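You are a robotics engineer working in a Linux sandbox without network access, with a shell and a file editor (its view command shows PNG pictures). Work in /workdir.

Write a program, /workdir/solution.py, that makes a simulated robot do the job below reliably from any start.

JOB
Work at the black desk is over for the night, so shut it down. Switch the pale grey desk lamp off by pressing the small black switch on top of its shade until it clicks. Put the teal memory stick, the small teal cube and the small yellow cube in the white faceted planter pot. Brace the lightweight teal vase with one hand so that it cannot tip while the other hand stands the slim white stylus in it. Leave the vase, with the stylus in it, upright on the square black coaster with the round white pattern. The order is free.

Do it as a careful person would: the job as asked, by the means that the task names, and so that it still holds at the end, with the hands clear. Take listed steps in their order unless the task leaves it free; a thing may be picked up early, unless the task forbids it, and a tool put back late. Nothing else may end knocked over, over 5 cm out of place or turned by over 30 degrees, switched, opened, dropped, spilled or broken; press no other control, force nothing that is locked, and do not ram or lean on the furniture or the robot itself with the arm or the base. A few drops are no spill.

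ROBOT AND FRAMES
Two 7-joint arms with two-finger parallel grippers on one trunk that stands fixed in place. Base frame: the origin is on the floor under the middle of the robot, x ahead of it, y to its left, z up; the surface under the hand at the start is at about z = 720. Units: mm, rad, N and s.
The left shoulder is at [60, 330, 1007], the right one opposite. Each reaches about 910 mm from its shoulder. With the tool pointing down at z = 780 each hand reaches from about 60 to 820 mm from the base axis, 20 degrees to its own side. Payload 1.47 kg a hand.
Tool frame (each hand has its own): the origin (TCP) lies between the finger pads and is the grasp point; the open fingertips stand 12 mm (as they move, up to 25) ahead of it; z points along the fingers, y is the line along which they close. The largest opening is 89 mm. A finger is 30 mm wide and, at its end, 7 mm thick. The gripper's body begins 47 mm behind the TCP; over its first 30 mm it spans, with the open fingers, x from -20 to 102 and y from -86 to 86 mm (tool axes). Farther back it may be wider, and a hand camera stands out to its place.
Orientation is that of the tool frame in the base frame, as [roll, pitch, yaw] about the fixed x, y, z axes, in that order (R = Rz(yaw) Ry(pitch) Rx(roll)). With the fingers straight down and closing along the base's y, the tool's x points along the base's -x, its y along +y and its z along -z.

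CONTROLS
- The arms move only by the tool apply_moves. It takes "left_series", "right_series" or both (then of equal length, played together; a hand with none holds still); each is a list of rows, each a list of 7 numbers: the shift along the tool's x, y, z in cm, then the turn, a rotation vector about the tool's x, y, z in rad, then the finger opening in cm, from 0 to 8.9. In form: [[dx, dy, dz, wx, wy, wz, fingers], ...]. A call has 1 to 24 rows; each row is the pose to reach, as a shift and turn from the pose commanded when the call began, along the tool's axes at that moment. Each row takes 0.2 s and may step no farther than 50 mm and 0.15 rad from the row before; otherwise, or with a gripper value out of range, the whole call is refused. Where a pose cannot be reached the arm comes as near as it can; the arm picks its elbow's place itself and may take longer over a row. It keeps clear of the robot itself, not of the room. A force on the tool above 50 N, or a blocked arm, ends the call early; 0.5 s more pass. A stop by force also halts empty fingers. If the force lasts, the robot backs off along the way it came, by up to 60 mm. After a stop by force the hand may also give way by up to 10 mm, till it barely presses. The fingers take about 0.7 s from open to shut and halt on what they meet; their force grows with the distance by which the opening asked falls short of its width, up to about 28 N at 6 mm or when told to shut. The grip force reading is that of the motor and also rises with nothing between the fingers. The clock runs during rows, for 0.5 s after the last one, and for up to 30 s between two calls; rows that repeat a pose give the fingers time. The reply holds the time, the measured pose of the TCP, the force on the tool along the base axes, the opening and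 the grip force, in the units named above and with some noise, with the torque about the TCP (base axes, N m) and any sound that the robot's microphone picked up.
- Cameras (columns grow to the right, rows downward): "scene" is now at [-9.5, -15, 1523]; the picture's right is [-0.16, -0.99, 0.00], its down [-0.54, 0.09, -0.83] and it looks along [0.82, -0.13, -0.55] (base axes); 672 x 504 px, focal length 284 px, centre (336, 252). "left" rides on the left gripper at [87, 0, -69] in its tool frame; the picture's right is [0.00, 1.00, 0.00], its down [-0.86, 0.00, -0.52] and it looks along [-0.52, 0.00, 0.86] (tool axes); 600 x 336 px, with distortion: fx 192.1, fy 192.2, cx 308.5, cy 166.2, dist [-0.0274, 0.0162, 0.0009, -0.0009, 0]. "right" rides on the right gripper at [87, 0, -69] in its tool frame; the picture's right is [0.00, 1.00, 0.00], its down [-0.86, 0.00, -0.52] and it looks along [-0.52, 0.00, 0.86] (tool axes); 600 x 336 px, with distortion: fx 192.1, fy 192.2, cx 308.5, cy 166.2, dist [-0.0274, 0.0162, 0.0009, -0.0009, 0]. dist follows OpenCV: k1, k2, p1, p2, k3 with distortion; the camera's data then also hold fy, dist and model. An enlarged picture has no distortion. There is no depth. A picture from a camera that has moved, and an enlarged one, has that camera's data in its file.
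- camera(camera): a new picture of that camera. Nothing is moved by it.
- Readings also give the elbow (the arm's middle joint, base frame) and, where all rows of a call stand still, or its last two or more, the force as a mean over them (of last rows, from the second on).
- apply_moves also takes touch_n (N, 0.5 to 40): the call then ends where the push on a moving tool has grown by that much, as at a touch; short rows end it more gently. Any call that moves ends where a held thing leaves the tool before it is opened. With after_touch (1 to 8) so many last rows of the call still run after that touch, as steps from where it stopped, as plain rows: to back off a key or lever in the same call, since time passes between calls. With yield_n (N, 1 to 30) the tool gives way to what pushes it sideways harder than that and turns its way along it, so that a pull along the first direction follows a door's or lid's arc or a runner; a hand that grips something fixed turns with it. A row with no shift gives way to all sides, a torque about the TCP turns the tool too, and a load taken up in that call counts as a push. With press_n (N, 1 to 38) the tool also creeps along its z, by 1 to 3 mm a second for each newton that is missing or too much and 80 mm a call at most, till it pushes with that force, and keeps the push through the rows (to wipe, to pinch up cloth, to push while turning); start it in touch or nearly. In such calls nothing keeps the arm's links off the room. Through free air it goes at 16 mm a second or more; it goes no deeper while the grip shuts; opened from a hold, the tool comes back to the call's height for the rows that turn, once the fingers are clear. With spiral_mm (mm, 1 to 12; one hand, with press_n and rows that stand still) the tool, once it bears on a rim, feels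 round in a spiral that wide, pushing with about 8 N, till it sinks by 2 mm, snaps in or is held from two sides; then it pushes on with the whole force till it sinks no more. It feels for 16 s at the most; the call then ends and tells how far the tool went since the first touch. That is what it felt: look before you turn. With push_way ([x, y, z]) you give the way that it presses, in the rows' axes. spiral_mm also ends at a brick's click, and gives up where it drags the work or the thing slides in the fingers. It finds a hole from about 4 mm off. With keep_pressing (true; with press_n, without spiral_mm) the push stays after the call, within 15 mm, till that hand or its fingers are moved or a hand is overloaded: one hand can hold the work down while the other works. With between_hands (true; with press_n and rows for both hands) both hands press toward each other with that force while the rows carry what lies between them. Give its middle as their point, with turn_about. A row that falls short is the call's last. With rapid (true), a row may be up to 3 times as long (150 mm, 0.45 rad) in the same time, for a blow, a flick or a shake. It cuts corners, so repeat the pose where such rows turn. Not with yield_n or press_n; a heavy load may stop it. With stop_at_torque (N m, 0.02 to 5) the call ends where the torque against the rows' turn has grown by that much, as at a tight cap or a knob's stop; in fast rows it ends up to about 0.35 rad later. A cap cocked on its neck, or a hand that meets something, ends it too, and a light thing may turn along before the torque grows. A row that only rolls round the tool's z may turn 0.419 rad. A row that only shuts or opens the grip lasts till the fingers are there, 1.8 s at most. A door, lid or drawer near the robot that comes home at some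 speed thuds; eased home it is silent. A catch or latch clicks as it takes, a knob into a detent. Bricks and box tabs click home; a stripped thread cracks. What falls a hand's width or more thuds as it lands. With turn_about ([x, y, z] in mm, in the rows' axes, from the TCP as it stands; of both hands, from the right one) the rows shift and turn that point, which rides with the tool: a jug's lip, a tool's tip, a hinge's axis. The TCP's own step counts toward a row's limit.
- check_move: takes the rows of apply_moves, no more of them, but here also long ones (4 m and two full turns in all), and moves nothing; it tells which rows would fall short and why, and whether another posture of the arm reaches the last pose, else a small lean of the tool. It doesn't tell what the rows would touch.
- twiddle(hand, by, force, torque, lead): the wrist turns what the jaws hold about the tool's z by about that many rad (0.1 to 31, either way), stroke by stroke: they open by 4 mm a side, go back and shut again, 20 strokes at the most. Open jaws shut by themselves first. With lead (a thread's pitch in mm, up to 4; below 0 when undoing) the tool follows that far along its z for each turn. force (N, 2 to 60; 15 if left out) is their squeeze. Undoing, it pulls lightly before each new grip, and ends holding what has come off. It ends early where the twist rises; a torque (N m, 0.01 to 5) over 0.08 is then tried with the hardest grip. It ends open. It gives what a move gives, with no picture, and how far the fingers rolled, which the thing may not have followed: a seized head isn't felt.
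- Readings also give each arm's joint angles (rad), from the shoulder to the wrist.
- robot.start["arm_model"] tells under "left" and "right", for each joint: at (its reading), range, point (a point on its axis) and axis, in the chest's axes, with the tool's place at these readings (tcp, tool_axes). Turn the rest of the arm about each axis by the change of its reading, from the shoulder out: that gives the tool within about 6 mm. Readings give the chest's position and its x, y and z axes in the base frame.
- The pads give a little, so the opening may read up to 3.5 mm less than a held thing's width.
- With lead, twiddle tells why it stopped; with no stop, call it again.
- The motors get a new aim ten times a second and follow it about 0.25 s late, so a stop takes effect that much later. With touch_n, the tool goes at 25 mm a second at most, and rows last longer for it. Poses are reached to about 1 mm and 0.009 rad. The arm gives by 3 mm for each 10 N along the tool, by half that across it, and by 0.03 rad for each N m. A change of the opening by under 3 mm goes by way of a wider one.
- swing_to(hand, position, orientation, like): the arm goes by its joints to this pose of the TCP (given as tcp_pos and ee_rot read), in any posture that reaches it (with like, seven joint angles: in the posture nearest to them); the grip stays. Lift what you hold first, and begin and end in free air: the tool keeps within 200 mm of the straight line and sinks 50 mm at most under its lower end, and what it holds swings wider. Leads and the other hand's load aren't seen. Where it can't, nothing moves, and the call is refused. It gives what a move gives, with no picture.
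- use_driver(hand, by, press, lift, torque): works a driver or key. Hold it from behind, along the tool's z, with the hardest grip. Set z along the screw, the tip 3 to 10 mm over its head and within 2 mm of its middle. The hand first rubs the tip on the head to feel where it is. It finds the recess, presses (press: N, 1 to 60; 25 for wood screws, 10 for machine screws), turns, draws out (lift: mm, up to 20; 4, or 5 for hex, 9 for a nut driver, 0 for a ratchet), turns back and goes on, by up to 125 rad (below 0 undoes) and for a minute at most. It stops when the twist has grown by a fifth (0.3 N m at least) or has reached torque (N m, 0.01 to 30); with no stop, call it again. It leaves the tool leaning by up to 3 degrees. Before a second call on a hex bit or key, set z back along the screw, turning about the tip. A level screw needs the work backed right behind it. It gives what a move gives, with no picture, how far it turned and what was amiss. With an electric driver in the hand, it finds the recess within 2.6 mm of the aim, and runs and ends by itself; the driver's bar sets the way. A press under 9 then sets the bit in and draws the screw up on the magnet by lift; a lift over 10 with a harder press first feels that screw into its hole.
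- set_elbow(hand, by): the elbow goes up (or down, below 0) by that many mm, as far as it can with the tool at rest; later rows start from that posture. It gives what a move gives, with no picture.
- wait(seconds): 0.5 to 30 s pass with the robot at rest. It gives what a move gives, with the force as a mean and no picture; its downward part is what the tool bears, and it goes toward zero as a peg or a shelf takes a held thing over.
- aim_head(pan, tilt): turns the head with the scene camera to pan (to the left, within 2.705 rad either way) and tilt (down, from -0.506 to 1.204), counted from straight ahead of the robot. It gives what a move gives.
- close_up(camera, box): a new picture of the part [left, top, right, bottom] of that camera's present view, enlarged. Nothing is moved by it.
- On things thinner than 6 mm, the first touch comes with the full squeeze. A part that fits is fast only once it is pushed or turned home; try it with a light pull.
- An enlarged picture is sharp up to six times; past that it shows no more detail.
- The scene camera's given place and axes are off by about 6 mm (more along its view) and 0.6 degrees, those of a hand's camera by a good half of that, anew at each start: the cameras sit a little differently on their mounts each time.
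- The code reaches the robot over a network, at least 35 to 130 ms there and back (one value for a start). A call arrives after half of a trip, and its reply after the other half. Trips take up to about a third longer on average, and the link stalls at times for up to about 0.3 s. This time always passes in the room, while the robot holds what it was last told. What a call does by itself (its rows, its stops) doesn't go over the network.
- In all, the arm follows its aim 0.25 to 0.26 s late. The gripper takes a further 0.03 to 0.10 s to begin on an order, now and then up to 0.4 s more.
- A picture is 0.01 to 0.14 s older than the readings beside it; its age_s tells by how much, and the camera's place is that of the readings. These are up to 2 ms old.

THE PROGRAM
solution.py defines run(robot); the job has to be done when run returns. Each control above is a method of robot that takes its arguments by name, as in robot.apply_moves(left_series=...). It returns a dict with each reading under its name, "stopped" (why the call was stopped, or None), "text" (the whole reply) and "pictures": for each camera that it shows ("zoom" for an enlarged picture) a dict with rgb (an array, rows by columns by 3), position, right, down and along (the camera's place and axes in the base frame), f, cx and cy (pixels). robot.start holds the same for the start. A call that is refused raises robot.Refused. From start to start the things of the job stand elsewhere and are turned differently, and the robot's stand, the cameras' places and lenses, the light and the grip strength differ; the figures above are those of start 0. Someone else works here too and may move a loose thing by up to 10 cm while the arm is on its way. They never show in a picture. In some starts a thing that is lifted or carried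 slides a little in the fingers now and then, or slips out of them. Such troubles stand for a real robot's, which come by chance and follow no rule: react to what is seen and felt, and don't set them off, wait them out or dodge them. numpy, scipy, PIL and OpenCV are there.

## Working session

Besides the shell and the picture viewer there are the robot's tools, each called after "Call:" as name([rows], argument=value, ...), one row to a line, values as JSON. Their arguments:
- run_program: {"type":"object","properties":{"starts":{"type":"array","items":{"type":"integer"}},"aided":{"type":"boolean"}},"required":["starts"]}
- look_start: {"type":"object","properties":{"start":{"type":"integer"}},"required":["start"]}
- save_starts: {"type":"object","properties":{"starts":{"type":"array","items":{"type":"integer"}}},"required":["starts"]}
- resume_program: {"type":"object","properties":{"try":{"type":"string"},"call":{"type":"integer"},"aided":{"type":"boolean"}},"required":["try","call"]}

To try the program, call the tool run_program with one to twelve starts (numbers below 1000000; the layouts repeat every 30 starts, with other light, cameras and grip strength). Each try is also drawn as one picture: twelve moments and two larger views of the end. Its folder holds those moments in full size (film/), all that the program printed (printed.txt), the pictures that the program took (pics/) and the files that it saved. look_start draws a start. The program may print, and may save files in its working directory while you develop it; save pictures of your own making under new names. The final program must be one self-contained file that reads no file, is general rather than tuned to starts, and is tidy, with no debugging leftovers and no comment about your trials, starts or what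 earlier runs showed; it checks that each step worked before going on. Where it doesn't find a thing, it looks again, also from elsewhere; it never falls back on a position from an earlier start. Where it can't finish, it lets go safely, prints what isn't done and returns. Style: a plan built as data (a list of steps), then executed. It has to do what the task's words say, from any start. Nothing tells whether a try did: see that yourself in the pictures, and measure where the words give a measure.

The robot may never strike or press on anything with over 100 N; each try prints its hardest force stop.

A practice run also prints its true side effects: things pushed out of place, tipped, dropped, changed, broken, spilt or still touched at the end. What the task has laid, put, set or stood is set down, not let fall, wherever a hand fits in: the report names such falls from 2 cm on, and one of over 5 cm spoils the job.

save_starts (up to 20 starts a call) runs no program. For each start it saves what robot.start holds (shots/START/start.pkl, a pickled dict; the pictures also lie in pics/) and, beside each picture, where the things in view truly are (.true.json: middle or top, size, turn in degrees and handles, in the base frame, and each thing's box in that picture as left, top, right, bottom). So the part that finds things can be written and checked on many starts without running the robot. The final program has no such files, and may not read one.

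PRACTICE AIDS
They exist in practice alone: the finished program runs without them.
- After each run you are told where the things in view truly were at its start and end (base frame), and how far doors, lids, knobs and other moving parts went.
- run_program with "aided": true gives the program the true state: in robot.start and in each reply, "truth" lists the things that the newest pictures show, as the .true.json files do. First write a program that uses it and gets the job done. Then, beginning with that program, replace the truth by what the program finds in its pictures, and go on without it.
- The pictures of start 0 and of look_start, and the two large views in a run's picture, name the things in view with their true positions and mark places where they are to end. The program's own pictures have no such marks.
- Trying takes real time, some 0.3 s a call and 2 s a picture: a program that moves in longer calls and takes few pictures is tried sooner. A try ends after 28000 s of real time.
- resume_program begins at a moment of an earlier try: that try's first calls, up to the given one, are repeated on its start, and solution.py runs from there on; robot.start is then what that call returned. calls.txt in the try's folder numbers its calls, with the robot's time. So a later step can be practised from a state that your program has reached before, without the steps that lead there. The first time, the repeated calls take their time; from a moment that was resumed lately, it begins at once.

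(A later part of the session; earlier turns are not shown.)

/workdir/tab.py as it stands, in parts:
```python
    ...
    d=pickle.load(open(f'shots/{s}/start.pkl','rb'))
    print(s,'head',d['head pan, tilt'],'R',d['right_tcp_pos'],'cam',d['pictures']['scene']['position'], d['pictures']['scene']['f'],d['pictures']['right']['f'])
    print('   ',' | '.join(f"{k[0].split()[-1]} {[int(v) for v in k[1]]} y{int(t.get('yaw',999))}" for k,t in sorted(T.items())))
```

View /workdir/pics/m.png

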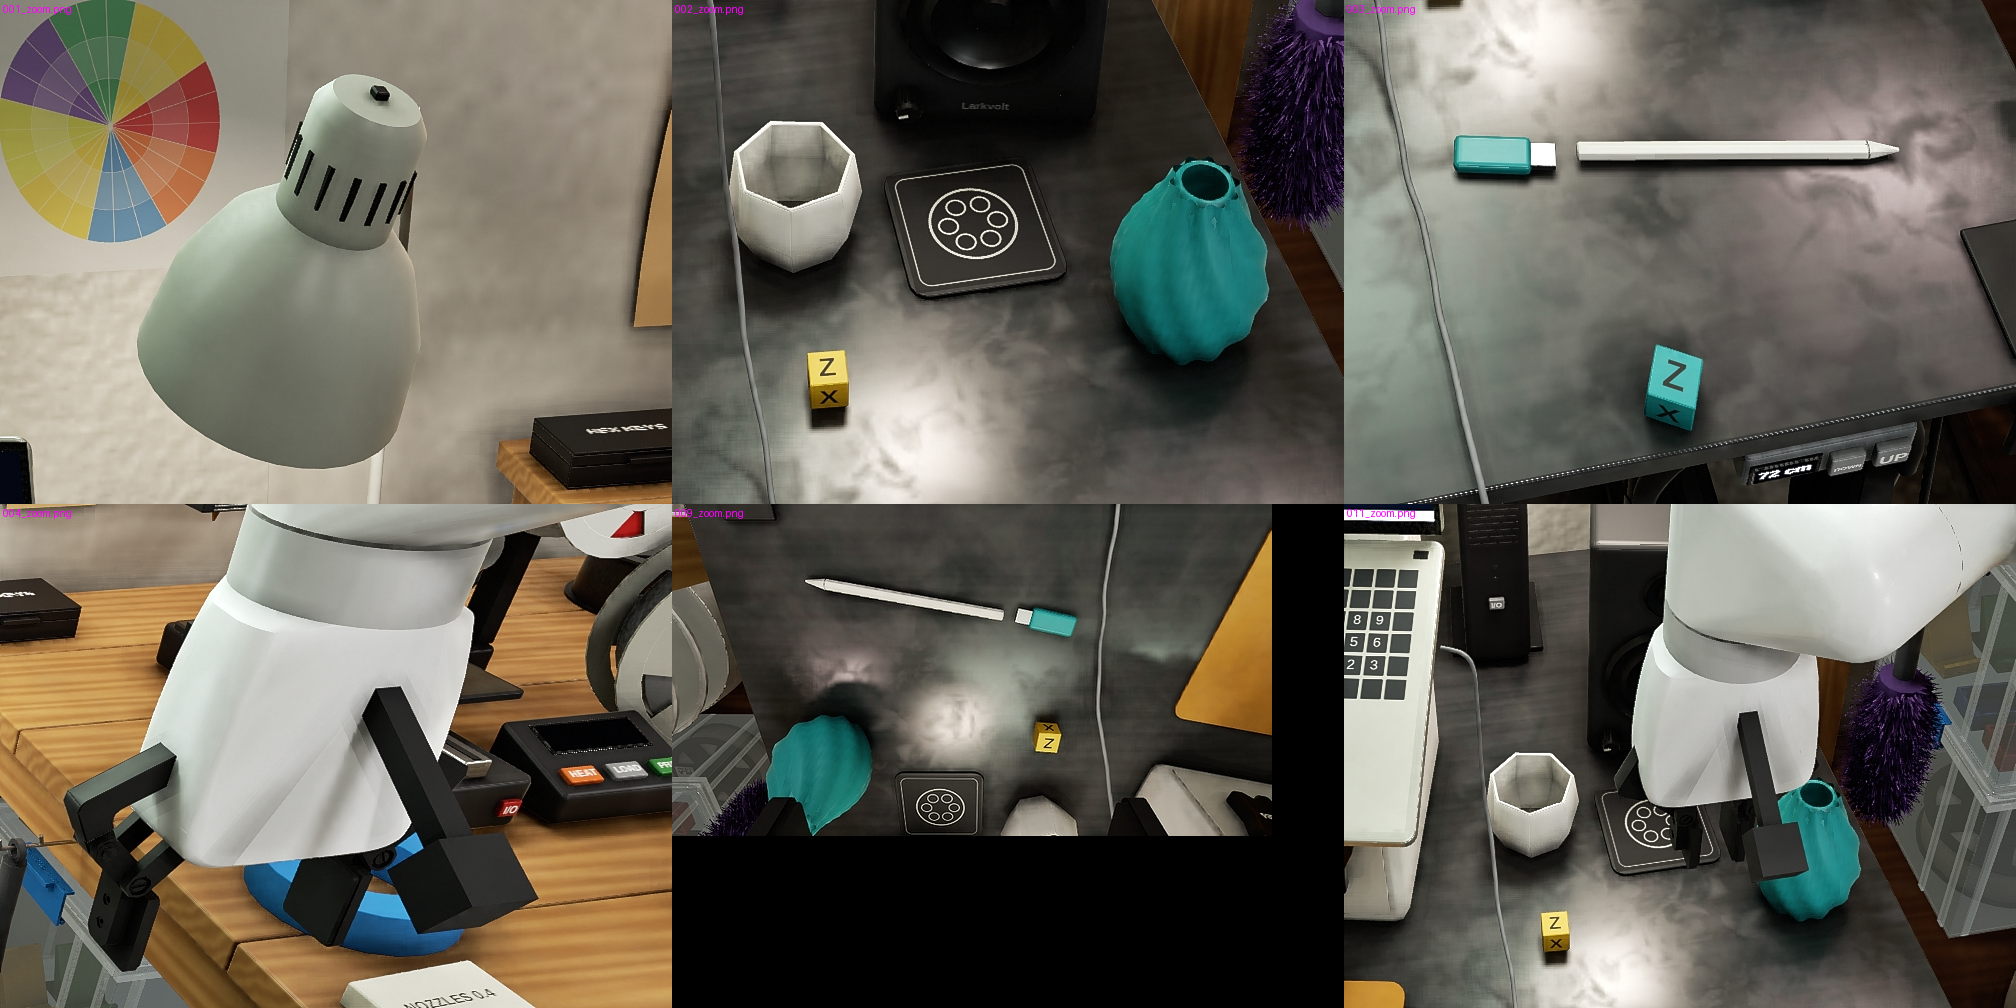

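View /workdir/runs/003_start0/film.png

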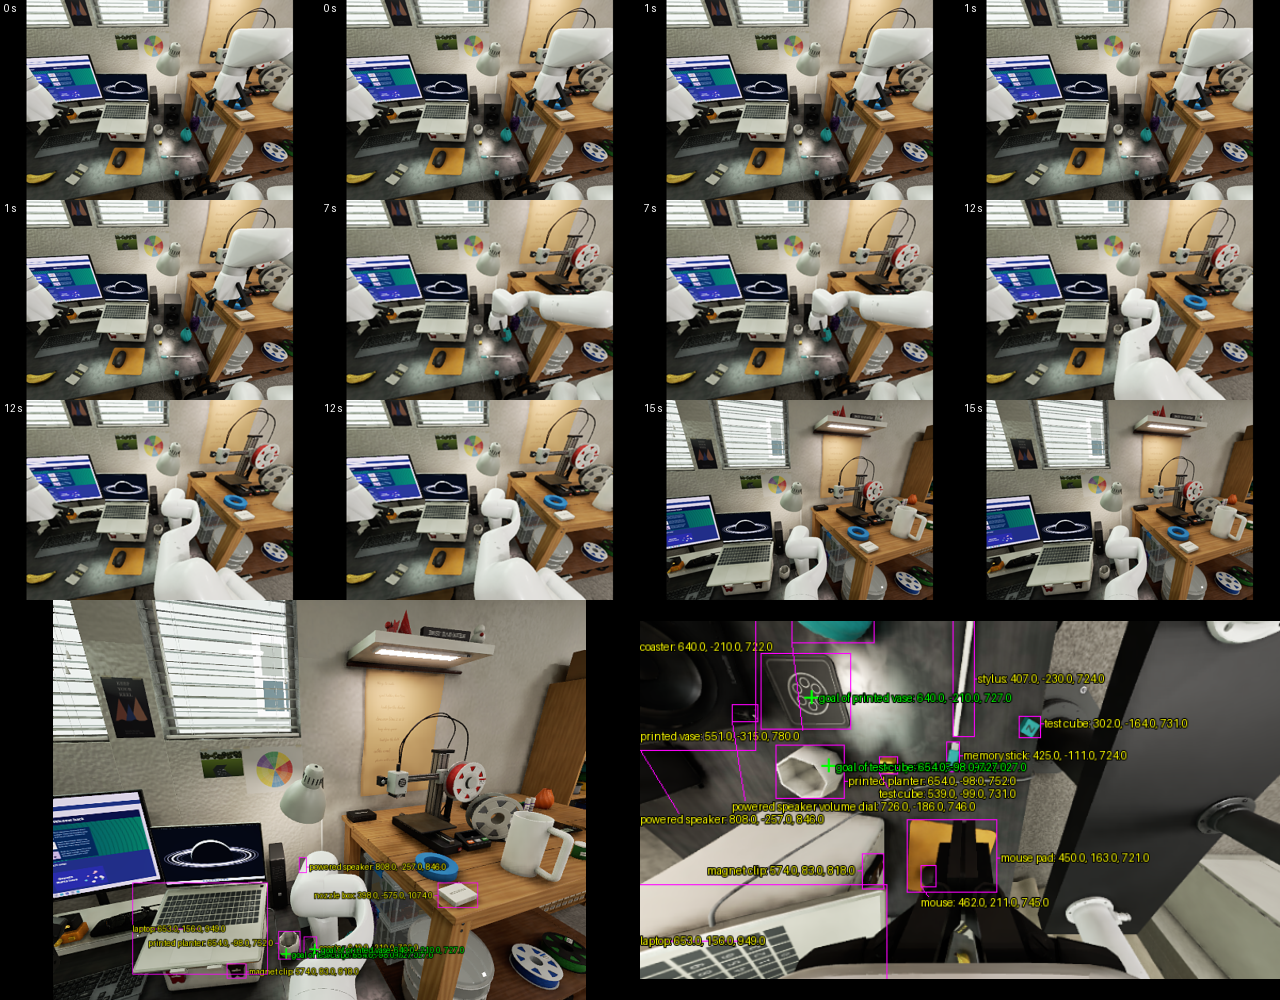

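```bash
mkdir -p /workdir/dev; cd /workdir; cat > dev/util.py <<'E'
import json,pickle,numpy as np,cv2
from PIL import Image
def loadpic(path):
    p=json.load(open(path[:-4]+'.json')); p['rgb']=np.array(Image.open(path).convert('RGB'))
    for k in ('position','right','down','along','dist'):
        if k in p: p[k]=np.array(p[k],float)
    return p
def proj(p,X):
    X=np.asarray(X,float)-p['position']
    z=X@p['along']; x=X@p['right']/z; y=X@p['down']/z
    if p.get('dist') is not None:
        k1,k2,p1,p2,k3=p['dist']; r2=x*x+y*y; g=1+k1*r2+k2*r2*r2
        x,y=x*g+2*p1*x*y+p2*(r2+2*x*x),y*g+p1*(r2+2*y*y)+2*p2*x*y
    return np.stack([p['cx']+p['f']*x,p['cy']+p.get('fy',p['f'])*y],-1)
def ray(p,u,v):
    x=(u-p['cx'])/p['f'];y=(v-p['cy'])/p.get('fy',p['f'])
    if p.get('dist') is not None:
        x,y=cv2.undistortPoints(np.array([[[x,y]]],float),np.eye(3),p['dist'])[0,0]
    d=p['along']+x*p['right']+y*p['down']; return d/np.linalg.norm(d)
def onz(p,u,v,z):
    d=ray(p,u,v); return p['position']+d*(z-p['position'][2])/d[2]
def stand(s):
    "room->base rotation and shift"
    s%=30
    if s==14: return 0.,np.array([0,-200.,0])
    T=[t for c in ('scene','right','left') for t in json.load(open(f'/workdir/shots/{s}/pics/000_{c}.true.json'))['things'] if t['name']=='masking tape roll'][0]
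    a=np.radians(T['yaw']+90)
    return a,np.array(T['centre'])-Rz(a)@[525,-615,1080]
def Rz(a): return np.array([[np.cos(a),-np.sin(a),0],[np.sin(a),np.cos(a),0],[0,0,1]])
def inroom(p,s):
    a,t=stand(s); R=Rz(a).T; q=dict(p); q['position']=R@(p['position']-t)
    for k in ('right','down','along'): q[k]=R@p[k]
    return q
def ortho(p,z,x0,x1,y0,y1,res=1.,grid=100):
    X,Y=np.meshgrid(np.arange(x1,x0,-res),np.arange(y1,y0,-res),indexing='ij')
    uv=proj(p,np.stack([X,Y,X*0+z],-1)).astype(np.float32)
    im=cv2.remap(p['rgb'],uv[...,0]-.5,uv[...,1]-.5,cv2.INTER_CUBIC)
    if grid:
        for x in range(int(np.ceil(x0/grid))*grid,x1,grid):
            r=int((x1-x)/res); cv2.line(im,(0,r),(im.shape[1],r),(255,255,0),1); cv2.putText(im,str(x),(2,r-2),0,.4,(255,255,0))
        for y in range(int(np.ceil(y0/grid))*grid,y1,grid):
            c=int((y1-y)/res); cv2.line(im,(c,0),(c,im.shape[0]),(255,255,0),1); cv2.putText(im,str(y),(c+2,12),0,.4,(255,255,0))
    return im
def tri(rays):
    A=np.zeros((3,3));b=np.zeros(3)
    for o,d in rays:
        M=np.eye(3)-np.outer(d,d);A+=M;b+=M@o
    X=np.linalg.solve(A,b)
    return X,[np.linalg.norm(np.cross(X-o,d)) for o,d in rays]
E
python3 - <<'E'
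import sys; sys.path.insert(0,'dev')
from util import *
for s in range(30): print(s,stand(s),end='; ')
acc=[]
for z,rng in ((720,(150,1100,-600,700)),(1065,(150,1100,-1100,200))):
    ims=[ortho(inroom(loadpic(f'shots/{s}/pics/000_scene.png'),s),z,*rng,res=1.3,grid=0) for s in range(30)]
    m=np.median(ims,0).astype(np.uint8)
    x0,x1,y0,y1=rng;res=1.3
    for x in range(200,x1,100):
        r=int((x1-x)/res); cv2.line(m,(0,r),(m.shape[1],r),(255,255,0),1); cv2.putText(m,str(x),(2,r-2),0,.4,(255,255,0))
    for y in range(y0,y1,100):
        c=int((y1-y)/res); cv2.line(m,(c,0),(c,m.shape[0]),(255,255,0),1); cv2.putText(m,str(y),(c+2,12),0,.4,(255,255,0))
    acc.append(m)
Image.fromarray(np.hstack(acc)).save('pics/m.png')
E
```

```text
0 (np.float64(0.0), array([0., 0., 0.])); 1 (np.float64(0.0), array([-50.,  50.,   0.])); 2 (np.float64(0.0), array([-50.,  50.,   0.])); 3 (np.float64(0.0), array([0., 0., 0.])); 4 (np.float64(0.0), array([  0., 100.,   0.])); 5 (np.float64(0.0), array([0., 0., 0.])); 6 (np.float64(0.0), array([  0., 100.,   0.])); 7 (np.float64(0.0), array([  0., 100.,   0.])); 8 (np.float64(0.0), array([ 0., 50.,  0.])); 9 (np.float64(0.0), array([-50.,  50.,   0.])); 10 (np.float64(0.0), array([ 0., 50.,  0.])); 11 (np.float64(0.0), array([0., 0., 0.])); 12 (np.float64(0.0), array([  0., 100.,   0.])); 13 (np.float64(0.0), array([-50., 100.,   0.])); 14 (0.0, array([   0., -200.,    0.])); 15 (np.float64(0.0), array([ 0., 50.,  0.])); 16 (np.float64(0.0), array([ 0., 50.,  0.])); 17 (np.float64(0.0), array([  0., 100.,   0.])); 18 (np.float64(0.0), array([-50.,  50.,   0.])); 19 (np.float64(0.0), array([  0., 100.,   0.])); 20 (np.float64(0.0), array([-50.,  50.,   0.])); 21 (np.float64(0.0), array([0., 0., 0.])); 22 (np.float64(0.0), array([-50., -50.,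   0.])); 23 (np.float64(0.0), array([-50., 100.,   0.])); 24 (np.float64(0.0), array([ 0., 50.,  0.])); 25 (np.float64(0.0), array([-50.,  50.,   0.])); 26 (np.float64(0.0), array([-50.,   0.,   0.])); 27 (np.float64(0.0), array([-50., 100.,   0.])); 28 (np.float64(0.0), array([-50.,  50.,   0.])); 29 (np.float64(-0.7853981633974483), array([282.63961031,  71.10173055,   0.        ])); 
```

View /workdir/pics/m.png

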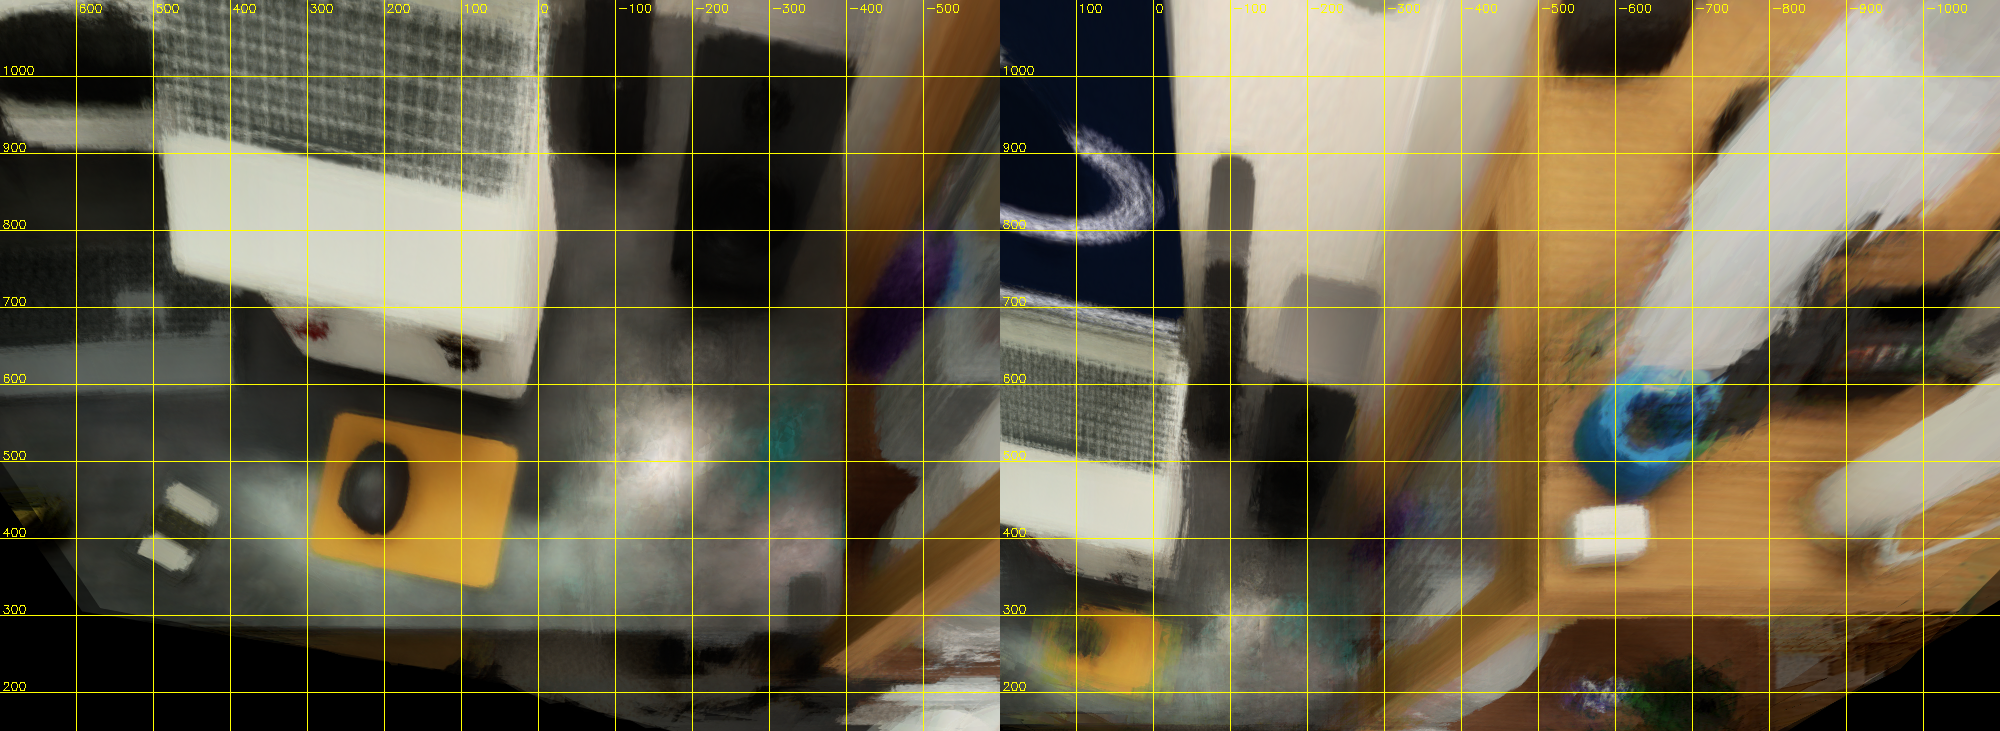

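```bash
cd /workdir; python3 - <<'E'
import sys; sys.path.insert(0,'dev')
from util import *
# switch: darkest blob near predicted position
z=loadpic('runs/003_start0/pics/001_zoom.png')
d=ray(z,380,93)
for t in (800,820,840,860,880): print(t,z['position']+d*t)
tiles=[]
rays=[]
X0=z['position']+d*840
for s in range(30):
    p=inroom(loadpic(f'shots/{s}/pics/000_scene.png'),s)
    u,v=proj(p,X0); u,v=int(u),int(v)
    g=cv2.cvtColor(p['rgb'],cv2.COLOR_RGB2GRAY).astype(float)[v-12:v+9,u-14:u+15]
    b=cv2.GaussianBlur(g,(0,0),1.2)-cv2.GaussianBlur(g,(0,0),3)
    r,c=np.unravel_index(b.argmin(),b.shape)
    rays.append((p['position'],ray(p,u-14+c+.5,v-12+r+.5)))
X,e=tri(rays); print(X,np.round(e))
E
python3 - <<'E'
import sys; sys.path.insert(0,'/workdir/dev')
from util import *
ims=[]
for s,c in ((29,'scene'),(14,'scene'),(13,'scene')):
    p=inroom(loadpic(f'/workdir/shots/{s}/pics/000_{c}.png'),s)
    u,v=proj(p,[800,-230,1050]); u,v=int(u),int(v)
    ims.append(cv2.resize(p['rgb'][v-140:v+160,u-110:u+110],None,fx=3,fy=3,interpolation=cv2.INTER_CUBIC)); print(s,u-110,v-140)
Image.fromarray(np.hstack(ims)).save('/workdir/pics/m.png')
E
```

```text
800 [ 749.69856092 -248.2975306  1427.13651727]
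820 [ 768.67852494 -254.12996886 1424.7399302 ]
840 [ 787.65848896 -259.96240713 1422.34334314]
860 [ 806.63845298 -265.79484539 1419.94675607]
880 [ 825.61841701 -271.62728366 1417.550169  ]
[ 733.39619383 -243.34588206 1423.18194673] [ 6. 16.  8.  6.  6. 11. 11.  3.  7.  9.  5.  8. 12. 14.  4.  2.  9.  8.
  3. 11. 16. 12.  6.  6. 14.  5. 16.  3. 12.  4.]
29 211 93
14 114 83
13 227 90
```

View /workdir/pics/m.png

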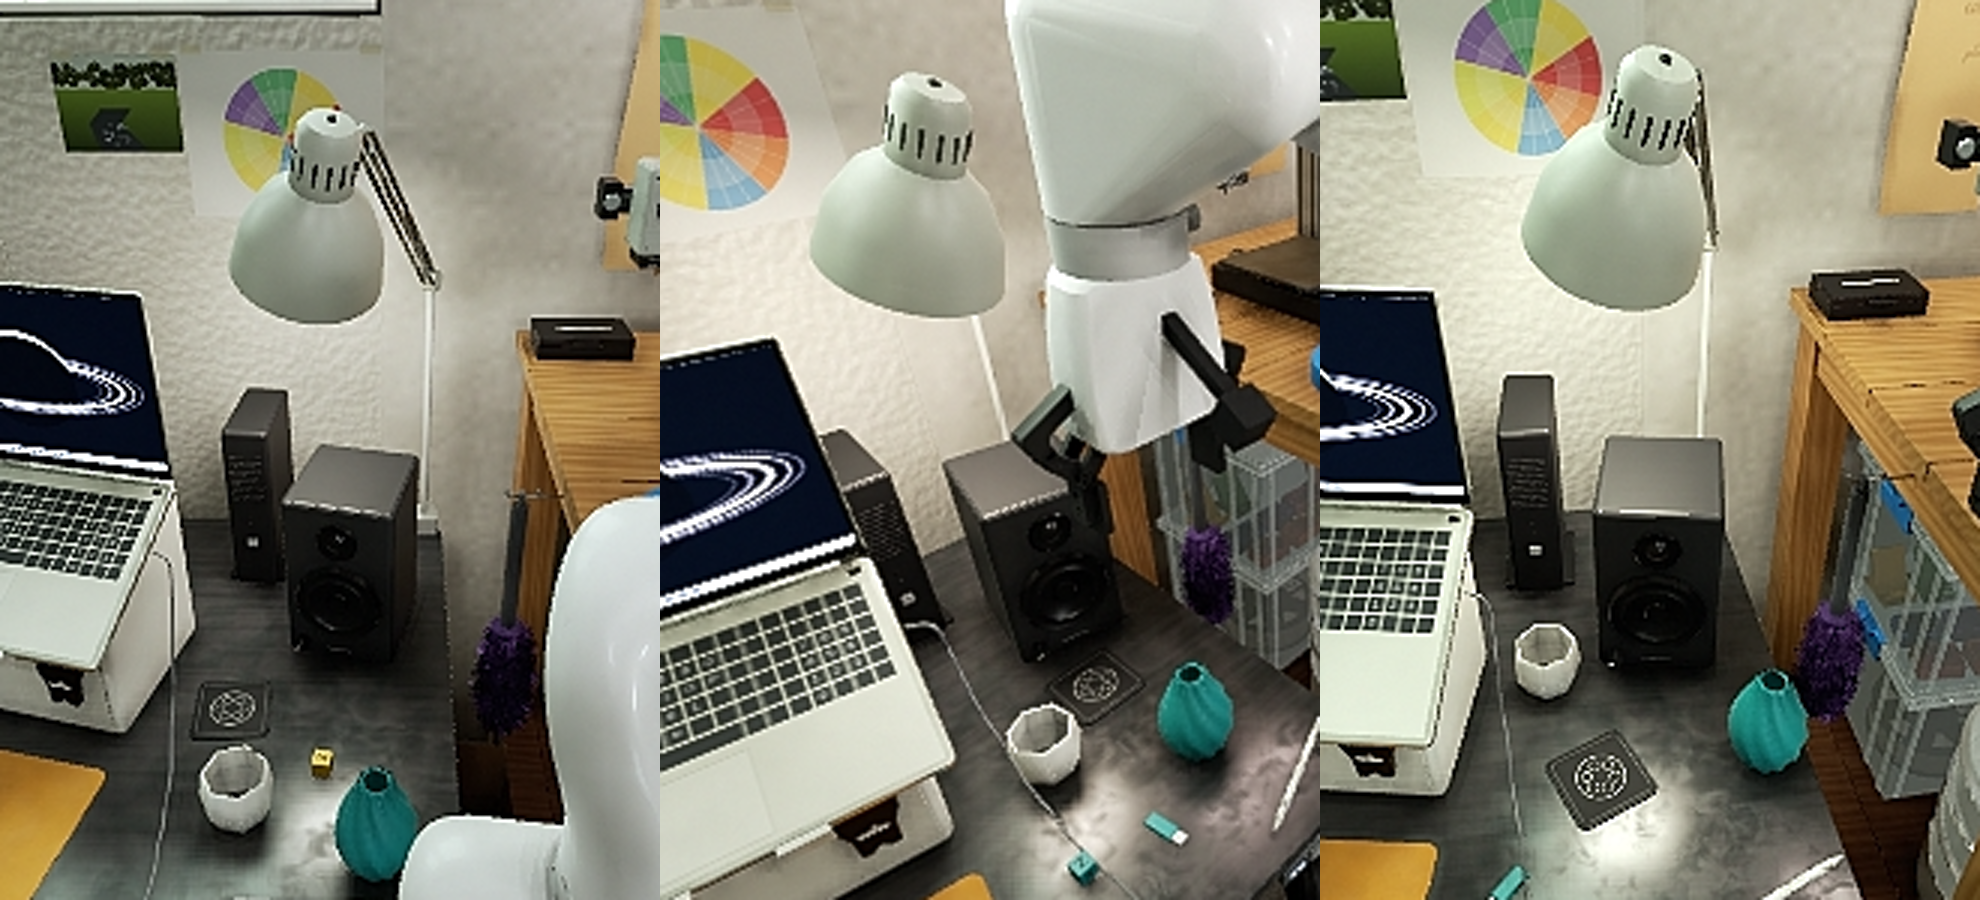

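```bash
cd /workdir; cat > dev/k0.py <<'E'
import sys; sys.path.insert(0,'dev')
from util import *
from scipy.spatial.transform import Rotation as Rot
d=pickle.load(open('shots/0/start.pkl','rb'))
def fk(m,q):
    R=np.eye(3);t=np.array([0,0,1007.]);P=[];A=[]
    for p,a,dq in zip(np.array(m['point']),np.array(m['axis']),np.array(q)-m['at']):
        a=a/np.linalg.norm(a)
        P.append(R@p+t);A.append(R@a)
        r=Rot.from_rotvec(a*dq).as_matrix(); t=t+R@(p-r@p);R=R@r
    return R@m['tcp']+t,R@np.array(m['tool_axes']).T,np.array(P),np.array(A)
np.set_printoptions(precision=3,suppress=True,linewidth=150)
for h in ('left','right'):
    m=d['arm_model'][h]
    for x in fk(m,np.zeros(7)): print(x)
m=d['arm_model']['right']
for q in ([1.19, -0.344, -0.723, 2.257, -0.246, 1.162, -2.543],[-1.105, -1.107, 1.054, 2.175, 0.899, 1.677, 1.271]):
    p,R,P,A=fk(m,q);print(p,Rot.from_matrix(R).as_euler('xyz'),P[3])
q=np.array(m['at']);p0,R0,_,_=fk(m,q)
for k in range(1,201):
    p,R,P,A=fk(m,q); g=p0+np.array([100,150,-250])*k/200
    J=np.vstack([np.cross(A,p-P).T,A.T]);e=np.r_[g-p,Rot.from_matrix(R0@R.T).as_rotvec()]
    q=q+np.linalg.pinv(J)@e
print(q)
p=loadpic('shots/0/pics/000_right.png')
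Image.fromarray(np.hstack([ortho(loadpic('shots/1/pics/000_scene.png'),740,-300,400,-600,600,1.5),ortho(loadpic('shots/14/pics/000_scene.png'),740,-300,400,-600,600,1.5)])).save('pics/m.png')
E
python3 dev/k0.py
```

```text
[ -40.991  329.922 1889.203]
[[-1. -0.  0.]
 [ 0. -1. -0.]
 [ 0. -0.  1.]]
[[  60.     330.    1007.   ]
 [  60.     330.    1007.   ]
 [  60.019  329.981 1300.013]
 [ 112.543  329.954 1299.994]
 [  35.058  330.031 1642.416]
 [  35.058  330.031 1642.416]
 [ -41.003  329.976 1739.403]]
[[ 0.  0. -1.]
 [ 0.  1.  0.]
 [ 0.  0. -1.]
 [ 0.  1.  0.]
 [-0.  0. -1.]
 [ 0.  1. -0.]
 [-0.  0. -1.]]
[ -40.92  -330.014 1889.217]
[[-1.  0.  0.]
 [-0. -1.  0.]
 [ 0.  0.  1.]]
[[  60.    -330.    1007.   ]
 [  60.    -330.    1007.   ]
 [  60.063 -330.037 1300.   ]
 [ 112.538 -330.033 1299.926]
 [  35.037 -330.03  1642.432]
 [  35.037 -330.03  1642.432]
 [ -40.927 -330.049 1739.417]]
[[ 0.  0.  1.]
 [-0.  1.  0.]
 [ 0. -0.  1.]
 [-0.  1.  0.]
 [ 0. -0.  1.]
 [-0.  1. -0.]
 [ 0.  0.  1.]]
[ 426.392 -180.184  980.579] [-3.14  -0.003  3.14 ] [  69.34  -400.185 1296.056]
[ 399.79  -150.023 1000.238] [-3.138 -0.    -1.572] [ -11.721  -85.84  1161.284]
[ 1.218 -0.352 -0.748  2.26  -0.26   1.157 -2.534]
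```

View /workdir/pics/m.png

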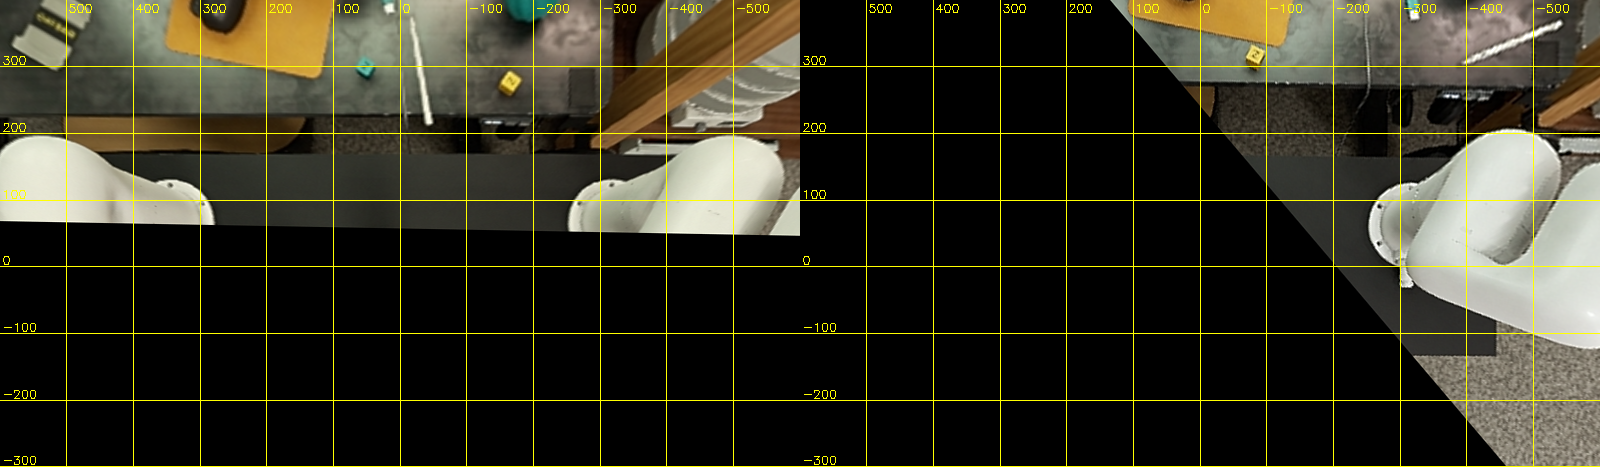

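```bash
cd /workdir; cat > dev/k1.py <<'E'
import sys; sys.path.insert(0,'dev')
from util import *
from scipy.spatial.transform import Rotation as Rot
def frames(m,q):
    R=np.eye(3);t=np.array([0,0,1007.]);F=[(R,t)]
    for p,a,dq in zip(np.array(m['point']),np.array(m['axis']),np.array(q)-m['at']):
        a=a/np.linalg.norm(a)
        r=Rot.from_rotvec(a*dq).as_matrix(); t=t+R@(p-r@p);R=R@r;F.append((R,t))
    return F
exec(open('dev/links.py').read())
def balls(m,q):
    F0=frames(m,np.zeros(7));F=frames(m,q);sh=np.array(m['point'][0])+[0,0,1007];out=[]
    for l,a,b,r in LINKS:
        a,b=np.array(a,float),np.array(b,float);n=int(np.ceil(np.linalg.norm(b-a)/r))+1
        for c in np.linspace(a,b,n):
            out.append((F[l][0]@(F0[l][0].T@(c+sh-F0[l][1]))+F[l][1],r,l))
    return out
cols=[(255,255,0),(255,0,0),(0,255,0),(0,0,255),(255,0,255),(0,255,255),(255,128,0),(255,0,0)]
def draw(p,m,q,im,k):
    for c,r,l in balls(m,q):
        v=c-p['position'];dist=np.linalg.norm(v)
        if v@p['along']<r*1.2: continue
        a=np.cross(v,[0,0,1.]);a/=np.linalg.norm(a);b=np.cross(v/dist,a);th=np.linspace(0,6.283,30)[:,None]
        rr=r*dist/np.sqrt(dist**2-r*r)
        cv2.polylines(im,[(proj(p,c+rr*(np.cos(th)*a+np.sin(th)*b))*k).astype(np.int32)],True,cols[l],1)
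ims=[]
for s in (14,29,1):
    d=pickle.load(open(f'shots/{s}/start.pkl','rb'));p=d['pictures']['scene'];im=cv2.resize(p['rgb'],None,fx=1.5,fy=1.5)
    for h in ('left','right'): draw(p,d['arm_model'][h],d[h+'_joint angles'],im,1.5)
    ims.append(im)
d=pickle.load(open(f'shots/0/start.pkl','rb'));p=d['pictures']['scene']
for f,q in (('05_7s',[0.995, -0.302, -0.552, 2.265, -0.173, 1.143, -2.606]),):
    im=np.array(Image.open(f'runs/003_start0/film/{f}.png').convert('RGB').resize((1008,756)));draw(p,d['arm_model']['right'],q,im,1.5);ims.append(im)
Image.fromarray(np.vstack([np.hstack(ims[:2]),np.hstack(ims[2:4])])).save('pics/m.png')
E
cat > dev/links.py <<'E'
LINKS=[(0,(0,0,-230),(0,0,-130),55),
(1,(0,0,-100),(0,50,0),55),
(2,(0,-55,0),(0,-55,60),55),(2,(0,-55,60),(0,0,170),55),
(3,(0,0,200),(52,50,293),52),
(4,(52,-45,293),(-25,0,440),50),(4,(-25,0,440),(-25,0,520),45),
(5,(-25,0,520),(-25,45,635),45),
(6,(-25,-10,635),(-101,0,670),48),
(7,(-101,0,715),(-101,0,790),45)]
E
python3 dev/k1.py
```

```text
(no output)
```

View /workdir/pics/m.png

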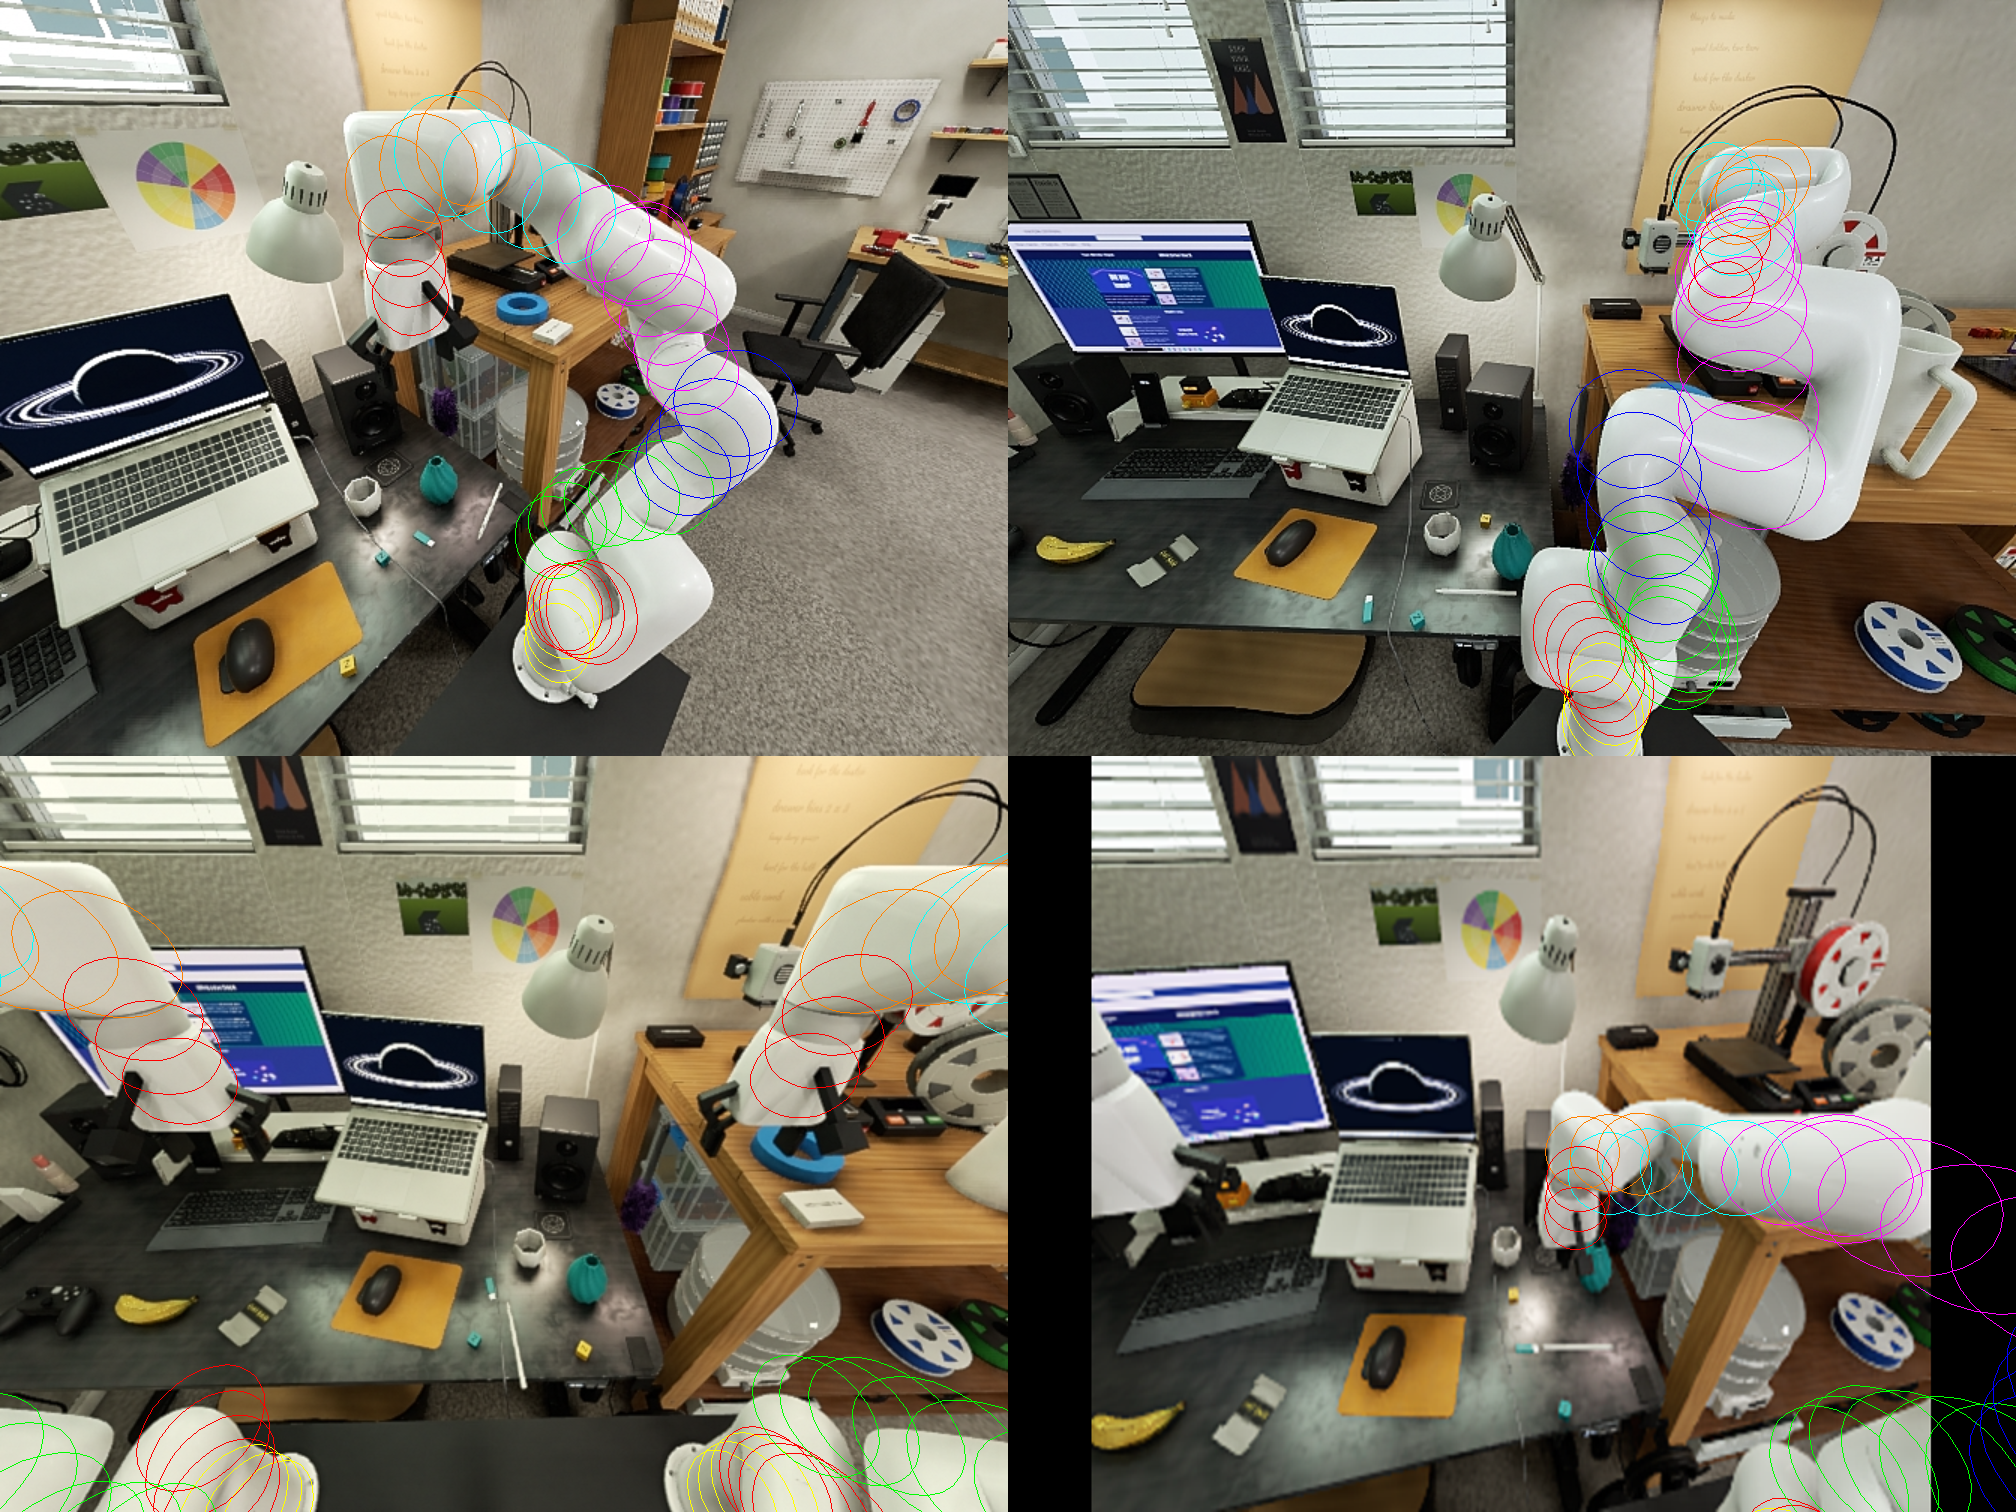

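```bash
cd /workdir; cat > dev/links.py <<'E'
def chain(l,r,*P): return [(l,a,b,r) for a,b in zip(P,P[1:])]
LINKS=chain(0,52,(0,0,-230),(0,0,-110))+chain(1,54,(0,0,-100),(0,0,0),(0,50,0))\
+chain(2,52,(0,95,0),(0,90,115),(0,0,135),(0,0,190))\
+chain(3,50,(0,0,200),(52,15,293),(52,-40,293))\
+chain(4,48,(52,-80,293),(-25,-75,395),(-25,0,400),(-25,0,490))\
+chain(5,43,(-25,0,500),(-25,-55,570),(-25,-55,635))\
+chain(6,46,(-25,0,635),(-101,0,625),(-101,0,700))
E
sed -i "s/resize((1008,756))/crop((0,0,10,10)).resize((1008,756))/" dev/k1.py; python3 - <<'E'
from PIL import Image
print(Image.open('/workdir/runs/003_start0/film/05_7s.png').size)
E
sed -i "s/for s in (14,29,1):/for s in (14,29,1,22):/" dev/k1.py; python3 dev/k1.py
```

```text
(640, 400)
```

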